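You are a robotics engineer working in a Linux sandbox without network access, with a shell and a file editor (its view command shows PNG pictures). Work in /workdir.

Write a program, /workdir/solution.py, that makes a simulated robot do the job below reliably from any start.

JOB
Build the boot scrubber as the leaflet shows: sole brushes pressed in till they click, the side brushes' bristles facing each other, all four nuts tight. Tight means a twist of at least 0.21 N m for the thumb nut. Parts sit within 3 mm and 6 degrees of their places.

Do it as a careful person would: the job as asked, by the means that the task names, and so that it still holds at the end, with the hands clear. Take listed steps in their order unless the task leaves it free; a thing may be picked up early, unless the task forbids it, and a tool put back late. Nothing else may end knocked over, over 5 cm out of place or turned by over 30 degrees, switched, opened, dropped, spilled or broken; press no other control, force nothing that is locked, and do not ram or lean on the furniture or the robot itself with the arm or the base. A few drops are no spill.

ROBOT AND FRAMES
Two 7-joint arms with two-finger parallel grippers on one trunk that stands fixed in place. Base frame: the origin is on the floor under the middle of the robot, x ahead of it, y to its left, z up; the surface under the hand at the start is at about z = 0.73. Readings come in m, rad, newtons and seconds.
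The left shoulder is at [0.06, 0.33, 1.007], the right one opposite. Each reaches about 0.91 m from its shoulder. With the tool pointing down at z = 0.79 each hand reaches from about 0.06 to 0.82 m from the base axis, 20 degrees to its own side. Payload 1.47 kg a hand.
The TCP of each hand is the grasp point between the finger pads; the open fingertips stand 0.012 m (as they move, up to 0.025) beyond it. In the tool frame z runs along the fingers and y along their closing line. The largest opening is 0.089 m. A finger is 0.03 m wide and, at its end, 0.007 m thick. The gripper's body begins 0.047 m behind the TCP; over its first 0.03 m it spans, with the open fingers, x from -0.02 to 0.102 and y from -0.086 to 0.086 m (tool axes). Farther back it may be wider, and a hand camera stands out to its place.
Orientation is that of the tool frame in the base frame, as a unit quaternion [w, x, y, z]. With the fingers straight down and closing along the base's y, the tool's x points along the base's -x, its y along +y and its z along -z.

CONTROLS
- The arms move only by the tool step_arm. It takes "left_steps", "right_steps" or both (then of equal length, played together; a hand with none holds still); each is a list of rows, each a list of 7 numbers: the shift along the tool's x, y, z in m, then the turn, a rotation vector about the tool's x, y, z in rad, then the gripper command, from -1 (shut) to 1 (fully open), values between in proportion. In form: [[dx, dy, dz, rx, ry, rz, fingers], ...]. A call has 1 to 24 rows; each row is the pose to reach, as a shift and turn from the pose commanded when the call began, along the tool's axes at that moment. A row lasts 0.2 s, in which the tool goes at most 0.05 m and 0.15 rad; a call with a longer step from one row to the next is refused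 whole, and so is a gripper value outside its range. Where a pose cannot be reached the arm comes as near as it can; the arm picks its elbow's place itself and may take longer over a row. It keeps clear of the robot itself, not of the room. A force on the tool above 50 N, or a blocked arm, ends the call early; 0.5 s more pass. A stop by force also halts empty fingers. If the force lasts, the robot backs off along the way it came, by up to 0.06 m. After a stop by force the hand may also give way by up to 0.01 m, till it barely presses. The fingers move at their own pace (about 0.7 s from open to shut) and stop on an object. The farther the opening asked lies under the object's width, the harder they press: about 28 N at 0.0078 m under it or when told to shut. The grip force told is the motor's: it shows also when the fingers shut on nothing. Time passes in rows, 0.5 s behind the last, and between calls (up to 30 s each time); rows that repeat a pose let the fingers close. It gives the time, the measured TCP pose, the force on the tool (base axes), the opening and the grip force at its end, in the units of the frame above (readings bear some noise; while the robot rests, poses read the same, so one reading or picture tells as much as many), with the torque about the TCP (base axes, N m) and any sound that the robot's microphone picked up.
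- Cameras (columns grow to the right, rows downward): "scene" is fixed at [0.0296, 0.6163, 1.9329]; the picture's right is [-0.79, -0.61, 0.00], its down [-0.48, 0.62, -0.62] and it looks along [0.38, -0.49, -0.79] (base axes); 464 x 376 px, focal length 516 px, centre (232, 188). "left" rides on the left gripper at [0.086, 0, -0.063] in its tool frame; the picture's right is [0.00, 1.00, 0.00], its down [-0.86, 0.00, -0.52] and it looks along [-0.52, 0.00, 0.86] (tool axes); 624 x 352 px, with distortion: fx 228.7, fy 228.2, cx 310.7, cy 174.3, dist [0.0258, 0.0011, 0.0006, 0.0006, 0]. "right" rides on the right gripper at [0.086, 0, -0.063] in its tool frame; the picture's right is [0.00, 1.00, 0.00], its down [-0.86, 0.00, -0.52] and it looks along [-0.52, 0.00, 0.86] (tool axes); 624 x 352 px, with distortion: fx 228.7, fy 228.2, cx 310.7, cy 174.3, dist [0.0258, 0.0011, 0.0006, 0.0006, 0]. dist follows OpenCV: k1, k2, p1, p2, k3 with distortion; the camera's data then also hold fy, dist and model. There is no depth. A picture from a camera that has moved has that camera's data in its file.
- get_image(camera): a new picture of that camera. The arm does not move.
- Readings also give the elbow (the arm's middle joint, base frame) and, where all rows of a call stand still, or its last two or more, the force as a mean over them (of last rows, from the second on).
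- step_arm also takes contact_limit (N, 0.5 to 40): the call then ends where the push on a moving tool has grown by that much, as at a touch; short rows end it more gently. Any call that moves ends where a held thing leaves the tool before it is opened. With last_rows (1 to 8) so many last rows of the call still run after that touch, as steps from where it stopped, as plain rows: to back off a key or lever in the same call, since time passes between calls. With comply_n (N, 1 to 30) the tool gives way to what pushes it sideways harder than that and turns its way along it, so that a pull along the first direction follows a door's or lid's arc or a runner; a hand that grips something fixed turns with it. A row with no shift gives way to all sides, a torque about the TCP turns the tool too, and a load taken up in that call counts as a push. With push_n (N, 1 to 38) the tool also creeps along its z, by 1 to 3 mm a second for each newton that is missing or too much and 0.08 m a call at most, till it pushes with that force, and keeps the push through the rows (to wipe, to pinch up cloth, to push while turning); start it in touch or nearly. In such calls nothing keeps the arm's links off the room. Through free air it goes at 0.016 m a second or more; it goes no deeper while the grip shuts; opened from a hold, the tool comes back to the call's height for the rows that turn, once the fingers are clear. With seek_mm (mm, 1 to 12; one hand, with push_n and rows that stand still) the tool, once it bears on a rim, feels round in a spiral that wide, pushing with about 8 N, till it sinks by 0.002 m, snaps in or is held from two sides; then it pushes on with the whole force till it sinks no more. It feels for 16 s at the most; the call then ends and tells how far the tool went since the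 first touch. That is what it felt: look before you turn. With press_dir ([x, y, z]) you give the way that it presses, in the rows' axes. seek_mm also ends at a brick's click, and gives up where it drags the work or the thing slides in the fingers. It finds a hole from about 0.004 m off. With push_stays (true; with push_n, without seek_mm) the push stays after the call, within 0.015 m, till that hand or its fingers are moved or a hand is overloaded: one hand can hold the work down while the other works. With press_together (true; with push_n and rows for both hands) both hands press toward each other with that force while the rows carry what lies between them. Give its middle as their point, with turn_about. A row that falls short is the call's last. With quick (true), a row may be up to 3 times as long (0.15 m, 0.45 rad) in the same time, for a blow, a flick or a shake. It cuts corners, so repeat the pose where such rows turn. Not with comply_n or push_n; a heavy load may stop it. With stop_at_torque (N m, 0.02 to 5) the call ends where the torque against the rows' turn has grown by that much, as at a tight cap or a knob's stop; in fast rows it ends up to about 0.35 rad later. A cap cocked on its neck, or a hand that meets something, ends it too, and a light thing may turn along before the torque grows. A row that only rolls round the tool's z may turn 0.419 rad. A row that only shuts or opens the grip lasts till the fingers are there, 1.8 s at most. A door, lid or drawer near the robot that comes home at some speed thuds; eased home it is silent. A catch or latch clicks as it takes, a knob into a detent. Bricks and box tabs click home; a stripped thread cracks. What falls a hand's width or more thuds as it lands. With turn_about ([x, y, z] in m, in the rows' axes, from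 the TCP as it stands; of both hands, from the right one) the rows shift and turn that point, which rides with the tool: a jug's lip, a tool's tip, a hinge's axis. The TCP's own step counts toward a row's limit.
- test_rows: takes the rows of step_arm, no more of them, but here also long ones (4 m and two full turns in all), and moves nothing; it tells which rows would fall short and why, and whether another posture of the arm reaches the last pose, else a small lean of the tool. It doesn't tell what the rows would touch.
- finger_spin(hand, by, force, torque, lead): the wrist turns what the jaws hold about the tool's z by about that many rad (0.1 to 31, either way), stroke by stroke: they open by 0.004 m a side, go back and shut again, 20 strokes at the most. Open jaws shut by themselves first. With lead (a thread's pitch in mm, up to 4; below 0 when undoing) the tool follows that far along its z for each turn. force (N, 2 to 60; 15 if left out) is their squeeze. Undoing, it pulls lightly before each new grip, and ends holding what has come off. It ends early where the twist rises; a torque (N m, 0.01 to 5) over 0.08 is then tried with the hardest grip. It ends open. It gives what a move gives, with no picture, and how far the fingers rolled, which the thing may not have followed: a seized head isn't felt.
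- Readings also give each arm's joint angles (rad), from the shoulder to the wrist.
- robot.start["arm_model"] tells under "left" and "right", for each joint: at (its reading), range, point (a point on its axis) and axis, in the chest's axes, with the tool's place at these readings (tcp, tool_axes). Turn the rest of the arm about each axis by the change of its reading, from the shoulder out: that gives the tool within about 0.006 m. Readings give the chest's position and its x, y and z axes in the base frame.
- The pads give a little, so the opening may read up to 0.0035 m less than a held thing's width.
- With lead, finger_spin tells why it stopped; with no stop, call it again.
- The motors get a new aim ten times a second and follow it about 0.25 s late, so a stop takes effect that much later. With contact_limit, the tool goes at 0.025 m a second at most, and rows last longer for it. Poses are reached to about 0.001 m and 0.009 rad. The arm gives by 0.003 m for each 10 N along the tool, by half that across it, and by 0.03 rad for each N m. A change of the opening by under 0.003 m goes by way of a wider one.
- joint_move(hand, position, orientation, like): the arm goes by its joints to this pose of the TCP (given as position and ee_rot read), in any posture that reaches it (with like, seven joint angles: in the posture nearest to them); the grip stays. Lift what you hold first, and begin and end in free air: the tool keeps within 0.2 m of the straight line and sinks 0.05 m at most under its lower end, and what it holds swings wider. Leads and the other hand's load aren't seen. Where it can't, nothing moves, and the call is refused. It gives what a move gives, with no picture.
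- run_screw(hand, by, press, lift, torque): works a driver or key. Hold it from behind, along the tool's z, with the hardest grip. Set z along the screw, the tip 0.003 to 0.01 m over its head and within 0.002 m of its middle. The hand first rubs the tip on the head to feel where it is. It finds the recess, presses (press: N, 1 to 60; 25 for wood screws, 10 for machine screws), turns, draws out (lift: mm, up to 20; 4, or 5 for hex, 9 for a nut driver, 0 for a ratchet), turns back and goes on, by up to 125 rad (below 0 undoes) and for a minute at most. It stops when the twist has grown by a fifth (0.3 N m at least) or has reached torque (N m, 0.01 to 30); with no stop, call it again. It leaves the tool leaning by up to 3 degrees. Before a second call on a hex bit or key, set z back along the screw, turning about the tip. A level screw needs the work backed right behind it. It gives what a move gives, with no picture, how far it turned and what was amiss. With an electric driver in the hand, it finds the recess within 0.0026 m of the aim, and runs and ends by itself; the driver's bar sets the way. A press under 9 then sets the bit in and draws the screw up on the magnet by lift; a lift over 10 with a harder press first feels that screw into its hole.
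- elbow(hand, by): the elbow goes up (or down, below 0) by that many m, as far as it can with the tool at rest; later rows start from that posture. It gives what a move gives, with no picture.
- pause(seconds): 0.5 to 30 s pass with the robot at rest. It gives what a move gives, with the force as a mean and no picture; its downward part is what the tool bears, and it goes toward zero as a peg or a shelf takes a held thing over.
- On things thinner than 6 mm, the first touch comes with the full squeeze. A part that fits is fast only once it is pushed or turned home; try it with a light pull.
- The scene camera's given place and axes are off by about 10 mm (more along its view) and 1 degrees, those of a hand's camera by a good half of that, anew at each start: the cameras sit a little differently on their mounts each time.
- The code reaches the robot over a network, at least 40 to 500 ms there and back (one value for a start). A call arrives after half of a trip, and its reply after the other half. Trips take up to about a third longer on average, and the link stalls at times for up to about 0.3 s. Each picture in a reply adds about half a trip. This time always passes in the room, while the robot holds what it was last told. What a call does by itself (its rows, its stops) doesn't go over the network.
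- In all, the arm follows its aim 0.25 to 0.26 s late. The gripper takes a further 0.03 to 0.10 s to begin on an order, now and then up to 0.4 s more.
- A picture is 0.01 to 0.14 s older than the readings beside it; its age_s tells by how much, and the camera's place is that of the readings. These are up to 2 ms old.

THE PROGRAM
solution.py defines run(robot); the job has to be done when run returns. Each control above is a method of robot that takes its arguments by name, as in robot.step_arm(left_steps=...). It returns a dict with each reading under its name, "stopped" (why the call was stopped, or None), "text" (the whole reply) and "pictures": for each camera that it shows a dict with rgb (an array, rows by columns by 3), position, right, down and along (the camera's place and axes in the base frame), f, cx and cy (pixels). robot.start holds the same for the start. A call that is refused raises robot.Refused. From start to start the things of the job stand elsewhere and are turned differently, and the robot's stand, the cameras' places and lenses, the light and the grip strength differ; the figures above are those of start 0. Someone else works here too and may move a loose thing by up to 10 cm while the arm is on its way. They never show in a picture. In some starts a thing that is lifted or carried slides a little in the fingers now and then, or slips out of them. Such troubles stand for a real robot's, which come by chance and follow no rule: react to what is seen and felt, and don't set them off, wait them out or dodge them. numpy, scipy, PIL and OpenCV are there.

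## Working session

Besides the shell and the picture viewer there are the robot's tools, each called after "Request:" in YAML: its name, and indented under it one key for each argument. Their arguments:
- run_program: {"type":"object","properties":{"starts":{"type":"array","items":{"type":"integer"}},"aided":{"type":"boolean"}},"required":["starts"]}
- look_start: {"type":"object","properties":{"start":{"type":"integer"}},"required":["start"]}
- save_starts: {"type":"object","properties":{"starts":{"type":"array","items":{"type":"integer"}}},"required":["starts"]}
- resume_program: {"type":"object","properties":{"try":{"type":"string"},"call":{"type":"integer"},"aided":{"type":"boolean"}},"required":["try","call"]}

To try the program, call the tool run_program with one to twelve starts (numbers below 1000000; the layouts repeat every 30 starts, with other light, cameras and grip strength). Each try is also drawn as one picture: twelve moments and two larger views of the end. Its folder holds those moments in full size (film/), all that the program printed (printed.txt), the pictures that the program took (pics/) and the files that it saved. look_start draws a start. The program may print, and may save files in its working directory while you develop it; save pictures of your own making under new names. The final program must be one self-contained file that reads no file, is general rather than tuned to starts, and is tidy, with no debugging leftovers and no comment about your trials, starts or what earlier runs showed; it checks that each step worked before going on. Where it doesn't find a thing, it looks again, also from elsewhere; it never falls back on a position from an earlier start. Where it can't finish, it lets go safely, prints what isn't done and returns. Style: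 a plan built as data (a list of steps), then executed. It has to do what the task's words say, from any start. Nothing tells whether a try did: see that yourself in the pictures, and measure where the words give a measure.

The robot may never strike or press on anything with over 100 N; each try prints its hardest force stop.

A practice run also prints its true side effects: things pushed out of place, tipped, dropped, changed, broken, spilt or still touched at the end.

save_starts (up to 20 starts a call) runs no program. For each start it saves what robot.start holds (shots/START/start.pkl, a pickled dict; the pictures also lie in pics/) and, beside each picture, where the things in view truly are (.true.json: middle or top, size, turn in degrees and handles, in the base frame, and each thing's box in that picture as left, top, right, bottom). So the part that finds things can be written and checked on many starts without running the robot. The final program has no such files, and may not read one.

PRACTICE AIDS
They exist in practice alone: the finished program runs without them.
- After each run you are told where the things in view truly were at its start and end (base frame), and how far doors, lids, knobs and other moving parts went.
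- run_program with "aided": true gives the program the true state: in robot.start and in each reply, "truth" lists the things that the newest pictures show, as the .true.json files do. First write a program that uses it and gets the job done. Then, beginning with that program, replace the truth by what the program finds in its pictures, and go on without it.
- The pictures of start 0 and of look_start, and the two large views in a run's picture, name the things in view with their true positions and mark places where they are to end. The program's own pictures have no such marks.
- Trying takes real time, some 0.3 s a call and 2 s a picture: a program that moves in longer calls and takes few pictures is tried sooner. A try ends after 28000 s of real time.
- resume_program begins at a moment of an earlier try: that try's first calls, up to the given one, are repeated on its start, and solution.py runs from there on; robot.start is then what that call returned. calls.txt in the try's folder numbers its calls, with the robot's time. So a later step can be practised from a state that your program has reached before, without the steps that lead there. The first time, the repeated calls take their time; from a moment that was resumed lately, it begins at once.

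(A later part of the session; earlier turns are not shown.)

Request:
run_program:
  starts: [215,222,225,227,229,234,238,243,247,249,253,254]
  aided: true

```text
start 215: the program ran to its end; ended at 1666 s after 630 calls; force stops 0; side effects: none; picture: runs/025_start215/film.png
truly, at the start (base frame, m): spacer sleeve middle [0.571, 0.096, 0.764], turned 93.0 degrees; spacer sleeve middle [0.231, 0.019, 0.752], turned 162.0 degrees; spacer sleeve middle [0.275, -0.005, 0.764], turned 180.0 degrees; spacer sleeve middle [0.275, 0.032, 0.764], turned -1.0 degrees; side brush middle [0.5, -0.396, 0.762], turned -170.0 degrees; mud bar middle [0.36, -0.405, 0.766], turned -90.0 degrees; side brush middle [0.677, -0.377, 0.757], turned -97.0 degrees; mud bar middle [0.43, -0.405, 0.766], turned -90.0 degrees; sole brush middle [0.38, 0.175, 0.762], turned -90.0 degrees; sole brush middle [0.465, 0.175, 0.762], turned -90.0 degrees; sole brush middle [0.395, 0.064, 0.762], turned 176.0 degrees; thumb nut middle [0.237, -0.179, 0.74], turned 74.0 degrees; thumb nut middle [0.357, -0.259, 0.75], turned -114.0 degrees; thumb nut middle [0.304, -0.375, 0.75], turned -176.0 degrees; thumb nut middle [0.292, -0.237, 0.75], turned -128.0 degrees; boot scrubber base middle [0.465, -0.105, 0.796], turned -90.0 degrees
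truly, at the end (base frame, m): spacer sleeve middle [0.4, -0.197, 0.774], turned -97.0 degrees; spacer sleeve middle [0.53, -0.013, 0.774], turned 37.0 degrees; spacer sleeve middle [0.4, -0.013, 0.774], turned -154.0 degrees; spacer sleeve middle [0.531, -0.197, 0.774], turned 160.0 degrees; side brush middle [0.465, -0.026, 0.817], turned -90.0 degrees; mud bar middle [0.345, -0.104, 0.776], turned -90.0 degrees; side brush middle [0.465, -0.184, 0.817], turned 90.0 degrees; mud bar middle [0.585, -0.106, 0.776], turned -90.0 degrees; sole brush middle [0.403, -0.105, 0.772], turned 90.0 degrees; sole brush middle [0.527, -0.105, 0.772], turned 90.0 degrees; sole brush middle [0.465, -0.105, 0.772], turned -90.0 degrees; thumb nut middle [0.237, -0.179, 0.74], turned 74.0 degrees; thumb nut middle [0.292, 0.017, 0.756], turned 68.0 degrees; thumb nut middle [0.53, -0.013, 0.852], turned -57.0 degrees; thumb nut middle [0.292, -0.237, 0.75], turned -128.0 degrees
drop mud bar call 150
Setback with the mud bar in the far slot: dropped.
push mud bar 185
Setback with the sleeve on the far right stud: the part slipped from the right hand.
Setback with the right side brush on its studs: the side brush has slid, or met something on its way.
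drop thumb nut call 496
Setback with the thumb nut tight on the far left stud: dropped.
Setback with the thumb nut tight on the far left stud: the fingers did not close on the thumb nut.
done 12
clock 1666.2 wall 1587

start 222: the program ran to its end; ended at 1143 s after 504 calls; force stops 0; side effects: none; picture: runs/025_start222/film.png
truly, at the start (base frame, m): spacer sleeve middle [0.37, 0.121, 0.764], turned -78.0 degrees; spacer sleeve middle [0.561, 0.129, 0.764], turned -163.0 degrees; spacer sleeve middle [0.6, 0.126, 0.764], turned 13.0 degrees; spacer sleeve middle [0.336, 0.342, 0.752], turned -133.0 degrees; side brush middle [0.598, -0.335, 0.762], turned 0.0 degrees; mud bar middle [0.46, -0.355, 0.766], turned -90.0 degrees; side brush middle [0.728, -0.383, 0.759], turned -25.0 degrees; mud bar middle [0.53, -0.355, 0.766], turned -90.0 degrees; sole brush middle [0.48, 0.225, 0.762], turned -90.0 degrees; sole brush middle [0.565, 0.225, 0.762], turned -90.0 degrees; sole brush middle [0.65, 0.225, 0.762], turned -90.0 degrees; thumb nut middle [0.416, -0.465, 0.75], turned 10.0 degrees; thumb nut middle [0.461, -0.519, 0.738], turned 112.0 degrees; thumb nut middle [0.372, -0.13, 0.75], turned -124.0 degrees; thumb nut middle [0.393, -0.351, 0.75], turned 97.0 degrees; blue work board middle [0.53, -0.055, 0.743], turned -90.0 degrees
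truly, at the end (base frame, m): spacer sleeve middle [0.37, 0.121, 0.764], turned -78.0 degrees; spacer sleeve middle [0.561, 0.129, 0.764], turned -163.0 degrees; spacer sleeve middle [0.6, 0.126, 0.764], turned 13.0 degrees; spacer sleeve middle [0.336, 0.342, 0.752], turned -133.0 degrees; side brush middle [0.598, -0.335, 0.762], turned 0.0 degrees; side brush middle [0.728, -0.383, 0.759], turned -25.0 degrees; mud bar middle [0.744, 0.008, 0.733], turned -90.0 degrees; sole brush middle [0.627, -0.055, 0.772], turned 90.0 degrees; thumb nut middle [0.416, -0.465, 0.75], turned 10.0 degrees; thumb nut middle [0.461, -0.519, 0.738], turned 112.0 degrees; thumb nut middle [0.393, -0.351, 0.75], turned 97.0 degrees
drop mud bar call 144
Setback with the mud bar in the far slot: dropped.
push mud bar 177
push mud bar 216
push mud bar 255
push mud bar 293
push mud bar 332
Setback with the mud bar in the far slot: no hand can get at a mud bar.
Setback with the mud bar in the far slot: no hand can get at a mud bar.
Setback with the mud bar in the far slot: no hand can get at a mud bar.
Setback with the mud bar in the far slot: no hand can get at a mud bar.
Setback with the mud bar in the far slot: no hand can get at a mud bar.
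Setback with the mud bar in the far slot: no hand can get at a mud bar.
FAILED 4 call 503
done 4
clock 1143.0 wall 1608

start 225: the program ran to its end; ended at 1326 s after 494 calls; force stops 0; side effects: none; picture: runs/025_start225/film.png
truly, at the start (base frame, m): spacer sleeve middle [0.471, 0.135, 0.764], turned -29.0 degrees; spacer sleeve middle [0.284, 0.188, 0.752], turned 30.0 degrees; spacer sleeve middle [0.378, 0.193, 0.764], turned -161.0 degrees; spacer sleeve middle [0.304, 0.017, 0.764], turned -138.0 degrees; side brush middle [0.548, -0.335, 0.762], turned 0.0 degrees; mud bar middle [0.41, -0.355, 0.766], turned -90.0 degrees; side brush middle [0.699, -0.398, 0.758], turned 123.0 degrees; mud bar middle [0.48, -0.355, 0.766], turned -90.0 degrees; sole brush middle [0.43, 0.225, 0.762], turned -90.0 degrees; sole brush middle [0.531, 0.143, 0.762], turned 103.0 degrees; sole brush middle [0.6, 0.225, 0.762], turned -90.0 degrees; thumb nut middle [0.647, -0.217, 0.75], turned 80.0 degrees; thumb nut middle [0.316, -0.537, 0.738], turned -36.0 degrees; thumb nut middle [0.301, -0.056, 0.75], turned -11.0 degrees; thumb nut middle [0.326, -0.151, 0.75], turned -101.0 degrees; boot scrubber base middle [0.515, -0.055, 0.796], turned -90.0 degrees
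truly, at the end (base frame, m): spacer sleeve middle [0.45, -0.147, 0.774], turned 128.0 degrees; spacer sleeve middle [0.58, -0.147, 0.774], turned -113.0 degrees; spacer sleeve middle [0.581, 0.037, 0.774], turned 128.0 degrees; spacer sleeve middle [0.45, 0.037, 0.774], turned -174.0 degrees; side brush middle [0.515, 0.024, 0.817], turned -90.0 degrees; mud bar middle [0.395, -0.054, 0.776], turned 90.0 degrees; side brush middle [0.515, -0.134, 0.817], turned 90.0 degrees; mud bar middle [0.635, -0.054, 0.776], turned -90.0 degrees; sole brush middle [0.515, -0.055, 0.772], turned 90.0 degrees; sole brush middle [0.453, -0.055, 0.772], turned -90.0 degrees; sole brush middle [0.577, -0.055, 0.772], turned 90.0 degrees; thumb nut middle [0.647, -0.217, 0.75], turned 80.0 degrees; thumb nut middle [0.301, -0.056, 0.75], turned -11.0 degrees; thumb nut middle [0.363, 0.134, 0.75], turned -87.0 degrees
Setback with the sole brush in the middle pocket: the fingers did not close on the sole brush.
Setback with the mud bar in the near slot: the part slipped from the right hand.
drop sleeve call 299
Setback with the sleeve on the far right stud: dropped.
Setback with the thumb nut tight on the far left stud: the part slipped from the left hand.
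done 12
clock 1325.5 wall 971

start 227: the program ran to its end; ended at 2003 s after 735 calls; force stops 0; side effects: none; picture: runs/025_start227/film.png
truly, at the start (base frame, m): spacer sleeve middle [0.287, 0.16, 0.752], turned -43.0 degrees; spacer sleeve middle [0.352, 0.114, 0.764], turned -10.0 degrees; spacer sleeve middle [0.386, 0.233, 0.764], turned -80.0 degrees; spacer sleeve middle [0.468, 0.168, 0.764], turned 43.0 degrees; side brush middle [0.539, -0.328, 0.762], turned -8.0 degrees; mud bar middle [0.41, -0.305, 0.766], turned -90.0 degrees; side brush middle [0.699, -0.3, 0.758], turned 66.0 degrees; mud bar middle [0.48, -0.305, 0.766], turned -90.0 degrees; sole brush middle [0.43, 0.275, 0.762], turned -90.0 degrees; sole brush middle [0.581, 0.233, 0.762], turned -2.0 degrees; sole brush middle [0.568, 0.168, 0.762], turned 7.0 degrees; thumb nut middle [0.406, -0.413, 0.75], turned 171.0 degrees; thumb nut middle [0.289, -0.252, 0.741], turned 168.0 degrees; thumb nut middle [0.291, -0.181, 0.744], turned -86.0 degrees; thumb nut middle [0.409, -0.473, 0.738], turned 99.0 degrees; boot scrubber base middle [0.515, -0.005, 0.796], turned -90.0 degrees
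truly, at the end (base frame, m): spacer sleeve middle [0.58, -0.096, 0.774], turned 106.0 degrees; spacer sleeve middle [0.58, 0.087, 0.774], turned -141.0 degrees; side brush middle [0.515, 0.075, 0.817], turned -89.0 degrees; mud bar middle [0.635, -0.005, 0.776], turned 90.0 degrees; side brush middle [0.516, -0.084, 0.817], turned 90.0 degrees; mud bar middle [0.395, -0.005, 0.776], turned 90.0 degrees; sole brush middle [0.577, -0.005, 0.772], turned 90.0 degrees; sole brush middle [0.515, -0.005, 0.772], turned -90.0 degrees; sole brush middle [0.453, -0.005, 0.772], turned -90.0 degrees; thumb nut middle [0.406, -0.413, 0.75], turned 171.0 degrees; thumb nut middle [0.289, -0.252, 0.74], turned 167.0 degrees; thumb nut middle [0.291, -0.181, 0.743], turned -83.0 degrees; thumb nut middle [0.599, 0.075, 0.76], turned -140.0 degrees; boot scrubber base middle [0.515, -0.005, 0.796], turned -90.0 degrees; blue work board middle [0.48, -0.005, 0.743], turned -90.0 degrees; boot scrubber leaflet middle [0.81, 0.005, 0.863], turned -88.0 degrees
drop mud bar call 113
Setback with the mud bar in the near slot: dropped.
push mud bar 177
drop sleeve call 341
Setback with the sleeve on the near right stud: dropped.
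drop thumb nut call 545
Setback with the thumb nut tight on the far left stud: dropped.
push thumb nut 578
push thumb nut 616
push thumb nut 654
push thumb nut 722
CAP
clock 2002.5 wall 2083

start 229: the program ran to its end; ended at 2015 s after 740 calls; force stops 0; side effects: none; picture: runs/025_start229/film.png
truly, at the start (base frame, m): spacer sleeve middle [0.284, 0.276, 0.752], turned -127.0 degrees; spacer sleeve middle [0.29, 0.236, 0.752], turned -85.0 degrees; spacer sleeve middle [0.398, 0.081, 0.764], turned -75.0 degrees; spacer sleeve middle [0.547, 0.049, 0.764], turned -133.0 degrees; side brush middle [0.548, -0.385, 0.762], turned 0.0 degrees; mud bar middle [0.41, -0.405, 0.766], turned -90.0 degrees; side brush middle [0.634, -0.385, 0.762], turned 0.0 degrees; mud bar middle [0.48, -0.405, 0.766], turned -90.0 degrees; sole brush middle [0.43, 0.175, 0.762], turned -90.0 degrees; sole brush middle [0.515, 0.175, 0.762], turned -90.0 degrees; sole brush middle [0.6, 0.175, 0.762], turned -90.0 degrees; thumb nut middle [0.372, -0.575, 0.738], turned -85.0 degrees; thumb nut middle [0.34, -0.414, 0.75], turned -7.0 degrees; thumb nut middle [0.305, -0.188, 0.75], turned 147.0 degrees; thumb nut middle [0.476, -0.302, 0.75], turned -26.0 degrees; boot scrubber base middle [0.515, -0.105, 0.796], turned -90.0 degrees
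truly, at the end (base frame, m): spacer sleeve middle [0.451, -0.197, 0.774], turned -7.0 degrees; spacer sleeve middle [0.58, -0.196, 0.774], turned 151.0 degrees; spacer sleeve middle [0.58, -0.013, 0.774], turned -144.0 degrees; spacer sleeve middle [0.45, -0.013, 0.774], turned -103.0 degrees; side brush middle [0.515, -0.025, 0.817], turned -90.0 degrees; mud bar middle [0.635, -0.105, 0.776], turned -90.0 degrees; side brush middle [0.514, -0.184, 0.817], turned 91.0 degrees; mud bar middle [0.396, -0.105, 0.776], turned -90.0 degrees; sole brush middle [0.515, -0.105, 0.772], turned 90.0 degrees; sole brush middle [0.577, -0.105, 0.772], turned 90.0 degrees; sole brush middle [0.453, -0.105, 0.772], turned 90.0 degrees; thumb nut middle [0.372, -0.575, 0.738], turned -85.0 degrees; thumb nut middle [0.613, -0.176, 0.76], turned -68.0 degrees; thumb nut middle [0.305, -0.188, 0.75], turned 147.0 degrees; thumb nut middle [0.476, -0.302, 0.75], turned -26.0 degrees
drop mud bar call 117
Setback with the mud bar in the near slot: dropped.
drop sleeve call 259
Setback with the sleeve on the far right stud: dropped.
drop thumb nut call 394
Setback with the thumb nut tight on the far left stud: dropped.
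push thumb nut 428
push thumb nut 496
push thumb nut 534
Setback with the thumb nut tight on the far left stud: no hand can get at a thumb nut.
Setback with the thumb nut tight on the far left stud: no hand can get at a thumb nut.
push thumb nut 616
Setback with the thumb nut tight on the far left stud: no hand can get at a thumb nut.
Setback with the thumb nut tight on the far left stud: no hand can get at a thumb nut.
push thumb nut 701
Setback with the thumb nut tight on the far left stud: no hand can get at a thumb nut.
CAP
clock 2014.7 wall 2289

start 234: the program ran to its end; ended at 1397 s after 510 calls; force stops 0; side effects: none; picture: runs/025_start234/film.png
truly, at the start (base frame, m): spacer sleeve middle [0.31, 0.143, 0.764], turned 51.0 degrees; spacer sleeve middle [0.621, 0.179, 0.764], turned 36.0 degrees; spacer sleeve middle [0.366, 0.163, 0.764], turned -87.0 degrees; spacer sleeve middle [0.331, 0.056, 0.764], turned -150.0 degrees; side brush middle [0.548, -0.285, 0.762], turned 0.0 degrees; mud bar middle [0.41, -0.305, 0.766], turned -90.0 degrees; side brush middle [0.687, -0.312, 0.759], turned 68.0 degrees; mud bar middle [0.48, -0.305, 0.766], turned -90.0 degrees; sole brush middle [0.43, 0.275, 0.762], turned -90.0 degrees; sole brush middle [0.515, 0.275, 0.762], turned -90.0 degrees; sole brush middle [0.6, 0.275, 0.762], turned -90.0 degrees; thumb nut middle [0.332, -0.121, 0.75], turned -118.0 degrees; thumb nut middle [0.466, -0.192, 0.75], turned 14.0 degrees; thumb nut middle [0.335, -0.202, 0.75], turned 103.0 degrees; thumb nut middle [0.355, -0.48, 0.738], turned 111.0 degrees; boot scrubber base middle [0.515, -0.005, 0.796], turned -90.0 degrees
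truly, at the end (base frame, m): spacer sleeve middle [0.58, -0.097, 0.774], turned 53.0 degrees; spacer sleeve middle [0.45, -0.097, 0.774], turned -144.0 degrees; spacer sleeve middle [0.58, 0.087, 0.774], turned -142.0 degrees; spacer sleeve middle [0.45, 0.087, 0.774], turned -171.0 degrees; side brush middle [0.515, -0.084, 0.817], turned 90.0 degrees; mud bar middle [0.396, -0.004, 0.776], turned -90.0 degrees; side brush middle [0.516, 0.075, 0.817], turned -90.0 degrees; mud bar middle [0.635, -0.005, 0.776], turned 90.0 degrees; sole brush middle [0.515, -0.005, 0.772], turned 90.0 degrees; sole brush middle [0.577, -0.005, 0.772], turned 90.0 degrees; sole brush middle [0.453, -0.005, 0.772], turned 90.0 degrees; thumb nut middle [0.58, 0.087, 0.852], turned 25.0 degrees; thumb nut middle [0.339, 0.12, 0.756], turned -89.0 degrees; thumb nut middle [0.355, -0.48, 0.738], turned 111.0 degrees
drop mud bar call 146
Setback with the mud bar in the far slot: dropped.
drop sleeve call 266
Setback with the sleeve on the far right stud: dropped.
drop thumb nut call 406
Setback with the thumb nut tight on the far left stud: dropped.
done 12
clock 1396.7 wall 1140

start 238: the program ran to its end; ended at 1296 s after 538 calls; force stops 0; side effects: none; picture: runs/025_start238/film.png
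truly, at the start (base frame, m): spacer sleeve middle [0.44, 0.089, 0.764], turned -175.0 degrees; spacer sleeve middle [0.385, 0.132, 0.764], turned 75.0 degrees; spacer sleeve middle [0.305, 0.196, 0.764], turned -2.0 degrees; spacer sleeve middle [0.337, 0.106, 0.764], turned 116.0 degrees; side brush middle [0.548, -0.335, 0.762], turned 0.0 degrees; mud bar middle [0.41, -0.355, 0.766], turned -90.0 degrees; side brush middle [0.691, -0.411, 0.759], turned 81.0 degrees; mud bar middle [0.48, -0.355, 0.766], turned -90.0 degrees; sole brush middle [0.43, 0.225, 0.762], turned -90.0 degrees; sole brush middle [0.515, 0.225, 0.762], turned -90.0 degrees; sole brush middle [0.6, 0.225, 0.762], turned -90.0 degrees; thumb nut middle [0.321, -0.065, 0.75], turned 51.0 degrees; thumb nut middle [0.308, -0.312, 0.75], turned 92.0 degrees; thumb nut middle [0.285, -0.427, 0.744], turned 94.0 degrees; thumb nut middle [0.457, -0.223, 0.75], turned 149.0 degrees; boot scrubber base middle [0.515, -0.055, 0.796], turned -90.0 degrees
truly, at the end (base frame, m): spacer sleeve middle [0.44, 0.089, 0.764], turned -175.0 degrees; spacer sleeve middle [0.385, 0.132, 0.764], turned 75.0 degrees; spacer sleeve middle [0.305, 0.196, 0.764], turned -2.0 degrees; spacer sleeve middle [0.337, 0.106, 0.764], turned 116.0 degrees; side brush middle [0.548, -0.335, 0.762], turned 0.0 degrees; mud bar middle [0.395, -0.055, 0.776], turned -90.0 degrees; side brush middle [0.691, -0.411, 0.759], turned 81.0 degrees; mud bar middle [0.684, -0.192, 0.733], turned -90.0 degrees; sole brush middle [0.515, -0.055, 0.772], turned 90.0 degrees; sole brush middle [0.577, -0.055, 0.772], turned 90.0 degrees; sole brush middle [0.453, -0.055, 0.772], turned 90.0 degrees; thumb nut middle [0.321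, -0.065, 0.75], turned 51.0 degrees; thumb nut middle [0.308, -0.312, 0.75], turned 92.0 degrees; thumb nut middle [0.285, -0.427, 0.744], turned 94.0 degrees; thumb nut middle [0.457, -0.223, 0.75], turned 149.0 degrees
drop mud bar call 149
Setback with the mud bar in the far slot: dropped.
push mud bar 182
push mud bar 221
push mud bar 259
push mud bar 297
push mud bar 335
push mud bar 373
push mud bar 411
Setback with the mud bar in the far slot: no hand can get at a mud bar.
Setback with the mud bar in the far slot: no hand can get at a mud bar.
Setback with the mud bar in the far slot: no hand can get at a mud bar.
Setback with the mud bar in the far slot: no hand can get at a mud bar.
FAILED 4 call 537
done 4
clock 1295.6 wall 1287

start 243: the program ran to its end; ended at 1391 s after 583 calls; force stops 0; side effects: none; picture: runs/025_start243/film.png
truly, at the start (base frame, m): spacer sleeve middle [0.617, 0.231, 0.764], turned 63.0 degrees; spacer sleeve middle [0.333, 0.212, 0.752], turned 153.0 degrees; spacer sleeve middle [0.566, 0.198, 0.764], turned -65.0 degrees; spacer sleeve middle [0.459, 0.238, 0.764], turned -167.0 degrees; side brush middle [0.597, -0.235, 0.762], turned 0.0 degrees; mud bar middle [0.46, -0.255, 0.766], turned -90.0 degrees; side brush middle [0.734, -0.297, 0.759], turned -40.0 degrees; mud bar middle [0.53, -0.255, 0.766], turned -90.0 degrees; sole brush middle [0.48, 0.325, 0.762], turned -90.0 degrees; sole brush middle [0.565, 0.325, 0.762], turned -90.0 degrees; sole brush middle [0.65, 0.325, 0.762], turned -90.0 degrees; thumb nut middle [0.339, 0.087, 0.74], turned -69.0 degrees; thumb nut middle [0.424, -0.284, 0.75], turned 75.0 degrees; thumb nut middle [0.395, -0.102, 0.75], turned 137.0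 degrees; thumb nut middle [0.375, -0.006, 0.75], turned 176.0 degrees; boot scrubber base middle [0.565, 0.045, 0.796], turned -90.0 degrees
truly, at the end (base frame, m): spacer sleeve middle [0.63, 0.137, 0.774], turned 64.0 degrees; spacer sleeve middle [0.63, -0.047, 0.774], turned -80.0 degrees; spacer sleeve middle [0.5, 0.137, 0.774], turned -43.0 degrees; spacer sleeve middle [0.5, -0.047, 0.774], turned -46.0 degrees; side brush middle [0.565, 0.124, 0.817], turned -90.0 degrees; mud bar middle [0.445, 0.046, 0.776], turned -90.0 degrees; side brush middle [0.565, -0.034, 0.817], turned 90.0 degrees; mud bar middle [0.685, 0.046, 0.776], turned 90.0 degrees; sole brush middle [0.565, 0.045, 0.772], turned 90.0 degrees; sole brush middle [0.627, 0.045, 0.772], turned 90.0 degrees; sole brush middle [0.503, 0.045, 0.772], turned 90.0 degrees; thumb nut middle [0.339, 0.087, 0.74], turned -69.0 degrees; thumb nut middle [0.424, -0.284, 0.75], turned 75.0 degrees; thumb nut middle [0.63, 0.137, 0.852], turned -174.0 degrees; thumb nut middle [0.602, 0.184, 0.75], turned -38.0 degrees
drop mud bar call 120
Setback with the mud bar in the near slot: dropped.
drop sleeve call 260
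Setback with the sleeve on the far right stud: dropped.
Setback with the left side brush on its studs: the part slipped from the right hand.
drop thumb nut call 447
Setback with the thumb nut tight on the far left stud: dropped.
Setback with the thumb nut tight on the far left stud: the fingers did not close on the thumb nut.
Setback with the thumb nut tight on the far left stud: the part slipped from the left hand.
done 12
clock 1390.8 wall 1326

start 247: the program ran to its end; ended at 1420 s after 583 calls; force stops 0; side effects: none; picture: runs/025_start247/film.png
truly, at the start (base frame, m): spacer sleeve middle [0.361, 0.119, 0.764], turned -114.0 degrees; spacer sleeve middle [0.34, 0.342, 0.752], turned 165.0 degrees; spacer sleeve middle [0.451, 0.212, 0.764], turned 144.0 degrees; spacer sleeve middle [0.354, 0.197, 0.764], turned -58.0 degrees; side brush middle [0.598, -0.235, 0.762], turned 0.0 degrees; mud bar middle [0.46, -0.255, 0.766], turned -90.0 degrees; side brush middle [0.754, -0.294, 0.758], turned -86.0 degrees; mud bar middle [0.53, -0.255, 0.766], turned -90.0 degrees; sole brush middle [0.48, 0.325, 0.762], turned -90.0 degrees; sole brush middle [0.565, 0.325, 0.762], turned -90.0 degrees; sole brush middle [0.65, 0.325, 0.762], turned -90.0 degrees; thumb nut middle [0.387, 0.022, 0.75], turned 117.0 degrees; thumb nut middle [0.53, -0.114, 0.75], turned -158.0 degrees; thumb nut middle [0.394, -0.208, 0.75], turned -15.0 degrees; thumb nut middle [0.668, -0.187, 0.75], turned -39.0 degrees; blue work board middle [0.53, 0.045, 0.743], turned -90.0 degrees
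truly, at the end (base frame, m): spacer sleeve middle [0.63, 0.137, 0.774], turned 127.0 degrees; spacer sleeve middle [0.5, -0.047, 0.774], turned -52.0 degrees; spacer sleeve middle [0.499, 0.137, 0.774], turned 143.0 degrees; spacer sleeve middle [0.63, -0.047, 0.774], turned 96.0 degrees; side brush middle [0.565, 0.124, 0.817], turned -90.0 degrees; mud bar middle [0.444, 0.045, 0.776], turned -90.0 degrees; side brush middle [0.565, -0.034, 0.817], turned 90.0 degrees; mud bar middle [0.685, 0.046, 0.776], turned 90.0 degrees; sole brush middle [0.565, 0.045, 0.772], turned 90.0 degrees; sole brush middle [0.627, 0.045, 0.772], turned 90.0 degrees; sole brush middle [0.503, 0.045, 0.772], turned 90.0 degrees; thumb nut middle [0.387, 0.022, 0.75], turned 117.0 degrees; thumb nut middle [0.63, 0.137, 0.852], turned 112.0 degrees; thumb nut middle [0.394, -0.208, 0.75], turned -15.0 degrees
Setback with the sole brush in the far pocket: the sole brush is not where it was seen.
drop mud bar call 147
Setback with the mud bar in the near slot: dropped.
drop sleeve call 324
Setback with the sleeve on the near right stud: dropped.
drop thumb nut call 438
Setback with the thumb nut tight on the far left stud: dropped.
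Setback with the thumb nut tight on the far left stud: no hand can get at a thumb nut.
Setback with the thumb nut tight on the far left stud: no hand can get at a thumb nut.
Setback with the thumb nut tight on the far left stud: no hand can get at a thumb nut.
Setback with the thumb nut tight on the far left stud: no hand can get at a thumb nut.
done 12
clock 1419.8 wall 2116

start 249: the program ran to its end; ended at 1514 s after 578 calls; force stops 0; side effects: none; picture: runs/025_start249/film.png
truly, at the start (base frame, m): spacer sleeve middle [0.339, 0.13, 0.752], turned 64.0 degrees; spacer sleeve middle [0.671, 0.022, 0.764], turned -137.0 degrees; spacer sleeve middle [0.389, -0.142, 0.764], turned 130.0 degrees; spacer sleeve middle [0.362, -0.004, 0.764], turned 15.0 degrees; side brush middle [0.598, -0.435, 0.762], turned 0.0 degrees; mud bar middle [0.46, -0.455, 0.766], turned -90.0 degrees; side brush middle [0.688, -0.405, 0.762], turned -178.0 degrees; mud bar middle [0.53, -0.455, 0.766], turned -90.0 degrees; sole brush middle [0.464, 0.042, 0.762], turned 91.0 degrees; sole brush middle [0.565, 0.125, 0.762], turned -90.0 degrees; sole brush middle [0.65, 0.125, 0.762], turned -90.0 degrees; thumb nut middle [0.437, -0.323, 0.75], turned 148.0 degrees; thumb nut middle [0.335, -0.186, 0.738], turned -26.0 degrees; thumb nut middle [0.537, -0.329, 0.75], turned 74.0 degrees; thumb nut middle [0.389, -0.408, 0.75], turned -155.0 degrees; boot scrubber base middle [0.565, -0.155, 0.796], turned -90.0 degrees
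truly, at the end (base frame, m): spacer sleeve middle [0.5, -0.247, 0.774], turned 143.0 degrees; spacer sleeve middle [0.631, -0.063, 0.774], turned 10.0 degrees; spacer sleeve middle [0.5, -0.063, 0.774], turned -15.0 degrees; side brush middle [0.566, -0.076, 0.817], turned -90.0 degrees; mud bar middle [0.685, -0.154, 0.776], turned -90.0 degrees; side brush middle [0.565, -0.234, 0.817], turned 90.0 degrees; mud bar middle [0.445, -0.155, 0.776], turned 90.0 degrees; sole brush middle [0.503, -0.155, 0.772], turned -90.0 degrees; sole brush middle [0.627, -0.155, 0.772], turned 90.0 degrees; sole brush middle [0.565, -0.155, 0.772], turned 90.0 degrees; thumb nut middle [0.437, -0.323, 0.75], turned 148.0 degrees; thumb nut middle [0.335, -0.186, 0.738], turned -26.0 degrees; thumb nut middle [0.537, -0.329, 0.75], turned 74.0 degrees
drop mud bar call 119
Setback with the mud bar in the near slot: dropped.
Setback with the mud bar in the far slot: the mud bar is not seen in its place.
drop sleeve call 413
Setback with the sleeve on the near right stud: dropped.
drop thumb nut call 524
Setback with the thumb nut tight on the far left stud: dropped.
done 12
clock 1514.0 wall 1216

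start 253: the program ran to its end; ended at 1847 s after 770 calls; force stops 0; side effects: none; picture: runs/025_start253/film.png
truly, at the start (base frame, m): spacer sleeve middle [0.234, 0.265, 0.752], turned -91.0 degrees; spacer sleeve middle [0.381, 0.143, 0.764], turned -28.0 degrees; spacer sleeve middle [0.43, 0.184, 0.764], turned -9.0 degrees; spacer sleeve middle [0.238, 0.213, 0.752], turned -1.0 degrees; side brush middle [0.506, -0.293, 0.762], turned 3.0 degrees; mud bar middle [0.36, -0.305, 0.766], turned -90.0 degrees; side brush middle [0.584, -0.285, 0.762], turned 0.0 degrees; mud bar middle [0.43, -0.305, 0.766], turned -90.0 degrees; sole brush middle [0.38, 0.275, 0.762], turned -90.0 degrees; sole brush middle [0.465, 0.275, 0.762], turned -90.0 degrees; sole brush middle [0.544, 0.192, 0.762], turned -84.0 degrees; thumb nut middle [0.269, -0.213, 0.75], turned 58.0 degrees; thumb nut middle [0.366, -0.161, 0.75], turned 149.0 degrees; thumb nut middle [0.254, -0.053, 0.75], turned -87.0 degrees; thumb nut middle [0.395, -0.272, 0.75], turned 114.0 degrees; boot scrubber base middle [0.465, -0.005, 0.796], turned -90.0 degrees
truly, at the end (base frame, m): spacer sleeve middle [0.4, -0.097, 0.774], turned -142.0 degrees; spacer sleeve middle [0.53, -0.097, 0.774], turned 144.0 degrees; side brush middle [0.466, 0.075, 0.817], turned -90.0 degrees; mud bar middle [0.585, -0.005, 0.776], turned 90.0 degrees; side brush middle [0.465, -0.084, 0.817], turned 90.0 degrees; mud bar middle [0.345, -0.005, 0.776], turned -90.0 degrees; sole brush middle [0.403, -0.005, 0.772], turned 90.0 degrees; sole brush middle [0.465, -0.005, 0.772], turned 90.0 degrees; sole brush middle [0.527, -0.005, 0.772], turned 90.0 degrees; thumb nut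 middle [0.433, 0.153, 0.756], turned -161.0 degrees; thumb nut middle [0.53, 0.087, 0.852], turned -92.0 degrees; thumb nut middle [0.254, -0.053, 0.75], turned -87.0 degrees; thumb nut middle [0.395, -0.272, 0.75], turned 114.0 degrees
Setback with the sole brush in the near pocket: the sole brush is not where it was seen.
drop mud bar call 173
Setback with the mud bar in the far slot: dropped.
push mud bar 206
push mud bar 244
push mud bar 327
drop sleeve call 499
Setback with the sleeve on the near right stud: dropped.
Setback with the sleeve on the near right stud: the sleeve sits askew in the fingers.
drop thumb nut call 714
Setback with the thumb nut tight on the far left stud: dropped.
done 12
clock 1846.9 wall 2044

start 254: the program ran to its end; ended at 1566 s after 592 calls; force stops 0; side effects: none; picture: runs/025_start254/film.png
truly, at the start (base frame, m): spacer sleeve middle [0.486, 0.162, 0.764], turned 64.0 degrees; spacer sleeve middle [0.268, 0.053, 0.764], turned 138.0 degrees; spacer sleeve middle [0.264, 0.193, 0.764], turned -136.0 degrees; spacer sleeve middle [0.232, 0.337, 0.752], turned 129.0 degrees; side brush middle [0.496, -0.317, 0.762], turned -171.0 degrees; mud bar middle [0.36, -0.355, 0.766], turned -90.0 degrees; side brush middle [0.625, -0.39, 0.76], turned 24.0 degrees; mud bar middle [0.43, -0.355, 0.766], turned -90.0 degrees; sole brush middle [0.395, 0.179, 0.762], turned -178.0 degrees; sole brush middle [0.488, 0.113, 0.762], turned 0.0 degrees; sole brush middle [0.55, 0.225, 0.762], turned -90.0 degrees; thumb nut middle [0.263, -0.033, 0.75], turned 123.0 degrees; thumb nut middle [0.401, -0.246, 0.75], turned 147.0 degrees; thumb nut middle [0.283, -0.175, 0.75], turned 91.0 degrees; thumb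 nut middle [0.461, -0.464, 0.75], turned 38.0 degrees; boot scrubber base middle [0.465, -0.055, 0.796], turned -90.0 degrees
truly, at the end (base frame, m): spacer sleeve middle [0.53, 0.038, 0.774], turned 39.0 degrees; spacer sleeve middle [0.53, -0.146, 0.774], turned -155.0 degrees; spacer sleeve middle [0.4, 0.037, 0.774], turned -128.0 degrees; spacer sleeve middle [0.399, -0.147, 0.774], turned 156.0 degrees; side brush middle [0.466, 0.025, 0.817], turned -90.0 degrees; mud bar middle [0.345, -0.055, 0.776], turned -90.0 degrees; side brush middle [0.464, -0.134, 0.817], turned 90.0 degrees; mud bar middle [0.585, -0.054, 0.776], turned -90.0 degrees; sole brush middle [0.403, -0.055, 0.772], turned -90.0 degrees; sole brush middle [0.465, -0.055, 0.772], turned -90.0 degrees; sole brush middle [0.527, -0.055, 0.772], turned 90.0 degrees; thumb nut middle [0.263, -0.033, 0.75], turned 123.0 degrees; thumb nut middle [0.53, 0.037, 0.852], turned -59.0 degrees; thumb nut middle [0.466, 0.084, 0.75], turned -91.0 degrees; thumb nut middle [0.461, -0.464, 0.75], turned 38.0 degrees
drop mud bar call 141
Setback with the mud bar in the far slot: dropped.
push mud bar 174
drop sleeve call 307
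Setback with the sleeve on the far right stud: dropped.
Setback with the sleeve on the far right stud: the sleeve is not where it was seen.
Setback with the sleeve on the far right stud: the sleeve is not where it was seen.
Setback with the sleeve on the near right stud: the part slipped from the left hand.
drop thumb nut call 539
Setback with the thumb nut tight on the far left stud: dropped.
done 12
clock 1566.2 wall 1518
```

```bash
cd /workdir && ls && wc -l src/*.py && cat build.py && diff -rq src src_v9
```

```text
audit.py
b2.py
b3.py
b4.py
ba0.py
barreg.pkl
bars.pkl
barseat.pkl
bench.py
build.py
cal0.pkl
cal0.py
cases
cases.py
cl.py
col0.py
core.py
crops.py
dump.py
e.py
e1.py
e2.py
e3.py
e4.py
ed.py
endt.py
f0.txt
f1.txt
fake.py
fake2.py
fake3.py
geo.py
hd.py
ins.py
lag.py
lib0.py
lib1.py
lk.py
looks
mk_hand.py
mkbars.py
mkcases.py
mklooks.py
mklooks_lib.py
mkresume.py
mkseat.py
mont.py
ni.py
ni1.py
ni2.py
off.py
pic.py
pics
pl.py
pv.py
rep.py
rim.pkl
runs
sb.py
seq.py
shots
show.py
slips.py
solution.py
src
src_v1
src_v2
src_v3
src_v4
src_v5
src_v6
src_v7
src_v8
src_v9
stalls.py
start0
states
t.py
t1.py
t10.py
t11.py
t12.py
t13.py
t14.py
t5.py
t6.py
t7.py
t8.py
t9.py
t_b1.py
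t_b2.py
t_b3.py
t_b4.py
t_b5.py
t_b6.py
t_b7.py
t_b8.py
t_bar.py
t_bar2.py
t_bs.py
t_bt.py
t_c2.py
t_c3.py
t_cal.py
t_cal2.py
t_close.py
t_cover.py
t_d.py
t_flip.py
t_flip2.py
t_grip.py
t_h.py
t_hand.py
t_init.py
t_init2.py
t_init3.py
t_leaf.py
t_leaf2.py
t_leaf3.py
t_met.py
t_n.py
t_n2.py
t_n3.py
t_n4.py
t_n5.py
t_n6.py
t_off.py
t_p.py
t_parts.py
t_paths.py
t_pl.py
t_plan.py
t_reg.py
t_reg2.py
t_reg3.py
t_reg4.py
t_relay.py
t_roll.py
t_route.py
t_seat.py
t_side.py
t_take.py
t_top.py
t_top2.py
t_z.py
tr.py
truth.py
v
    26 src/dev_collect.py
    33 src/dev_drill.py
    48 src/dev_exp.py
     4 src/dev_nospin.py
     7 src/dev_onespin.py
    64 src/dev_rec.py
    13 src/dev_resume.py
     1 src/dev_short.py
    47 src/dev_topple.py
   397 src/s1_geometry.py
   277 src/s2_vision.py
   229 src/s3_arm.py
   373 src/s4_parts.py
   439 src/s5_plan.py
   610 src/s6_work.py
  2568 total
import sys
core=['s1_geometry','s2_vision','s3_arm','s4_parts','s5_plan','s6_work']
import os
def text(names): return ''.join(open(f'/workdir/src/{n}.py').read() for n in names if os.path.exists(f'/workdir/src/{n}.py'))
open('/workdir/core.py','w').write(text(core))
if __name__=='__main__' and len(sys.argv)>1:
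    open('/workdir/solution.py','w').write(text(core+[a for a in sys.argv[1:] if a!='final']))
```

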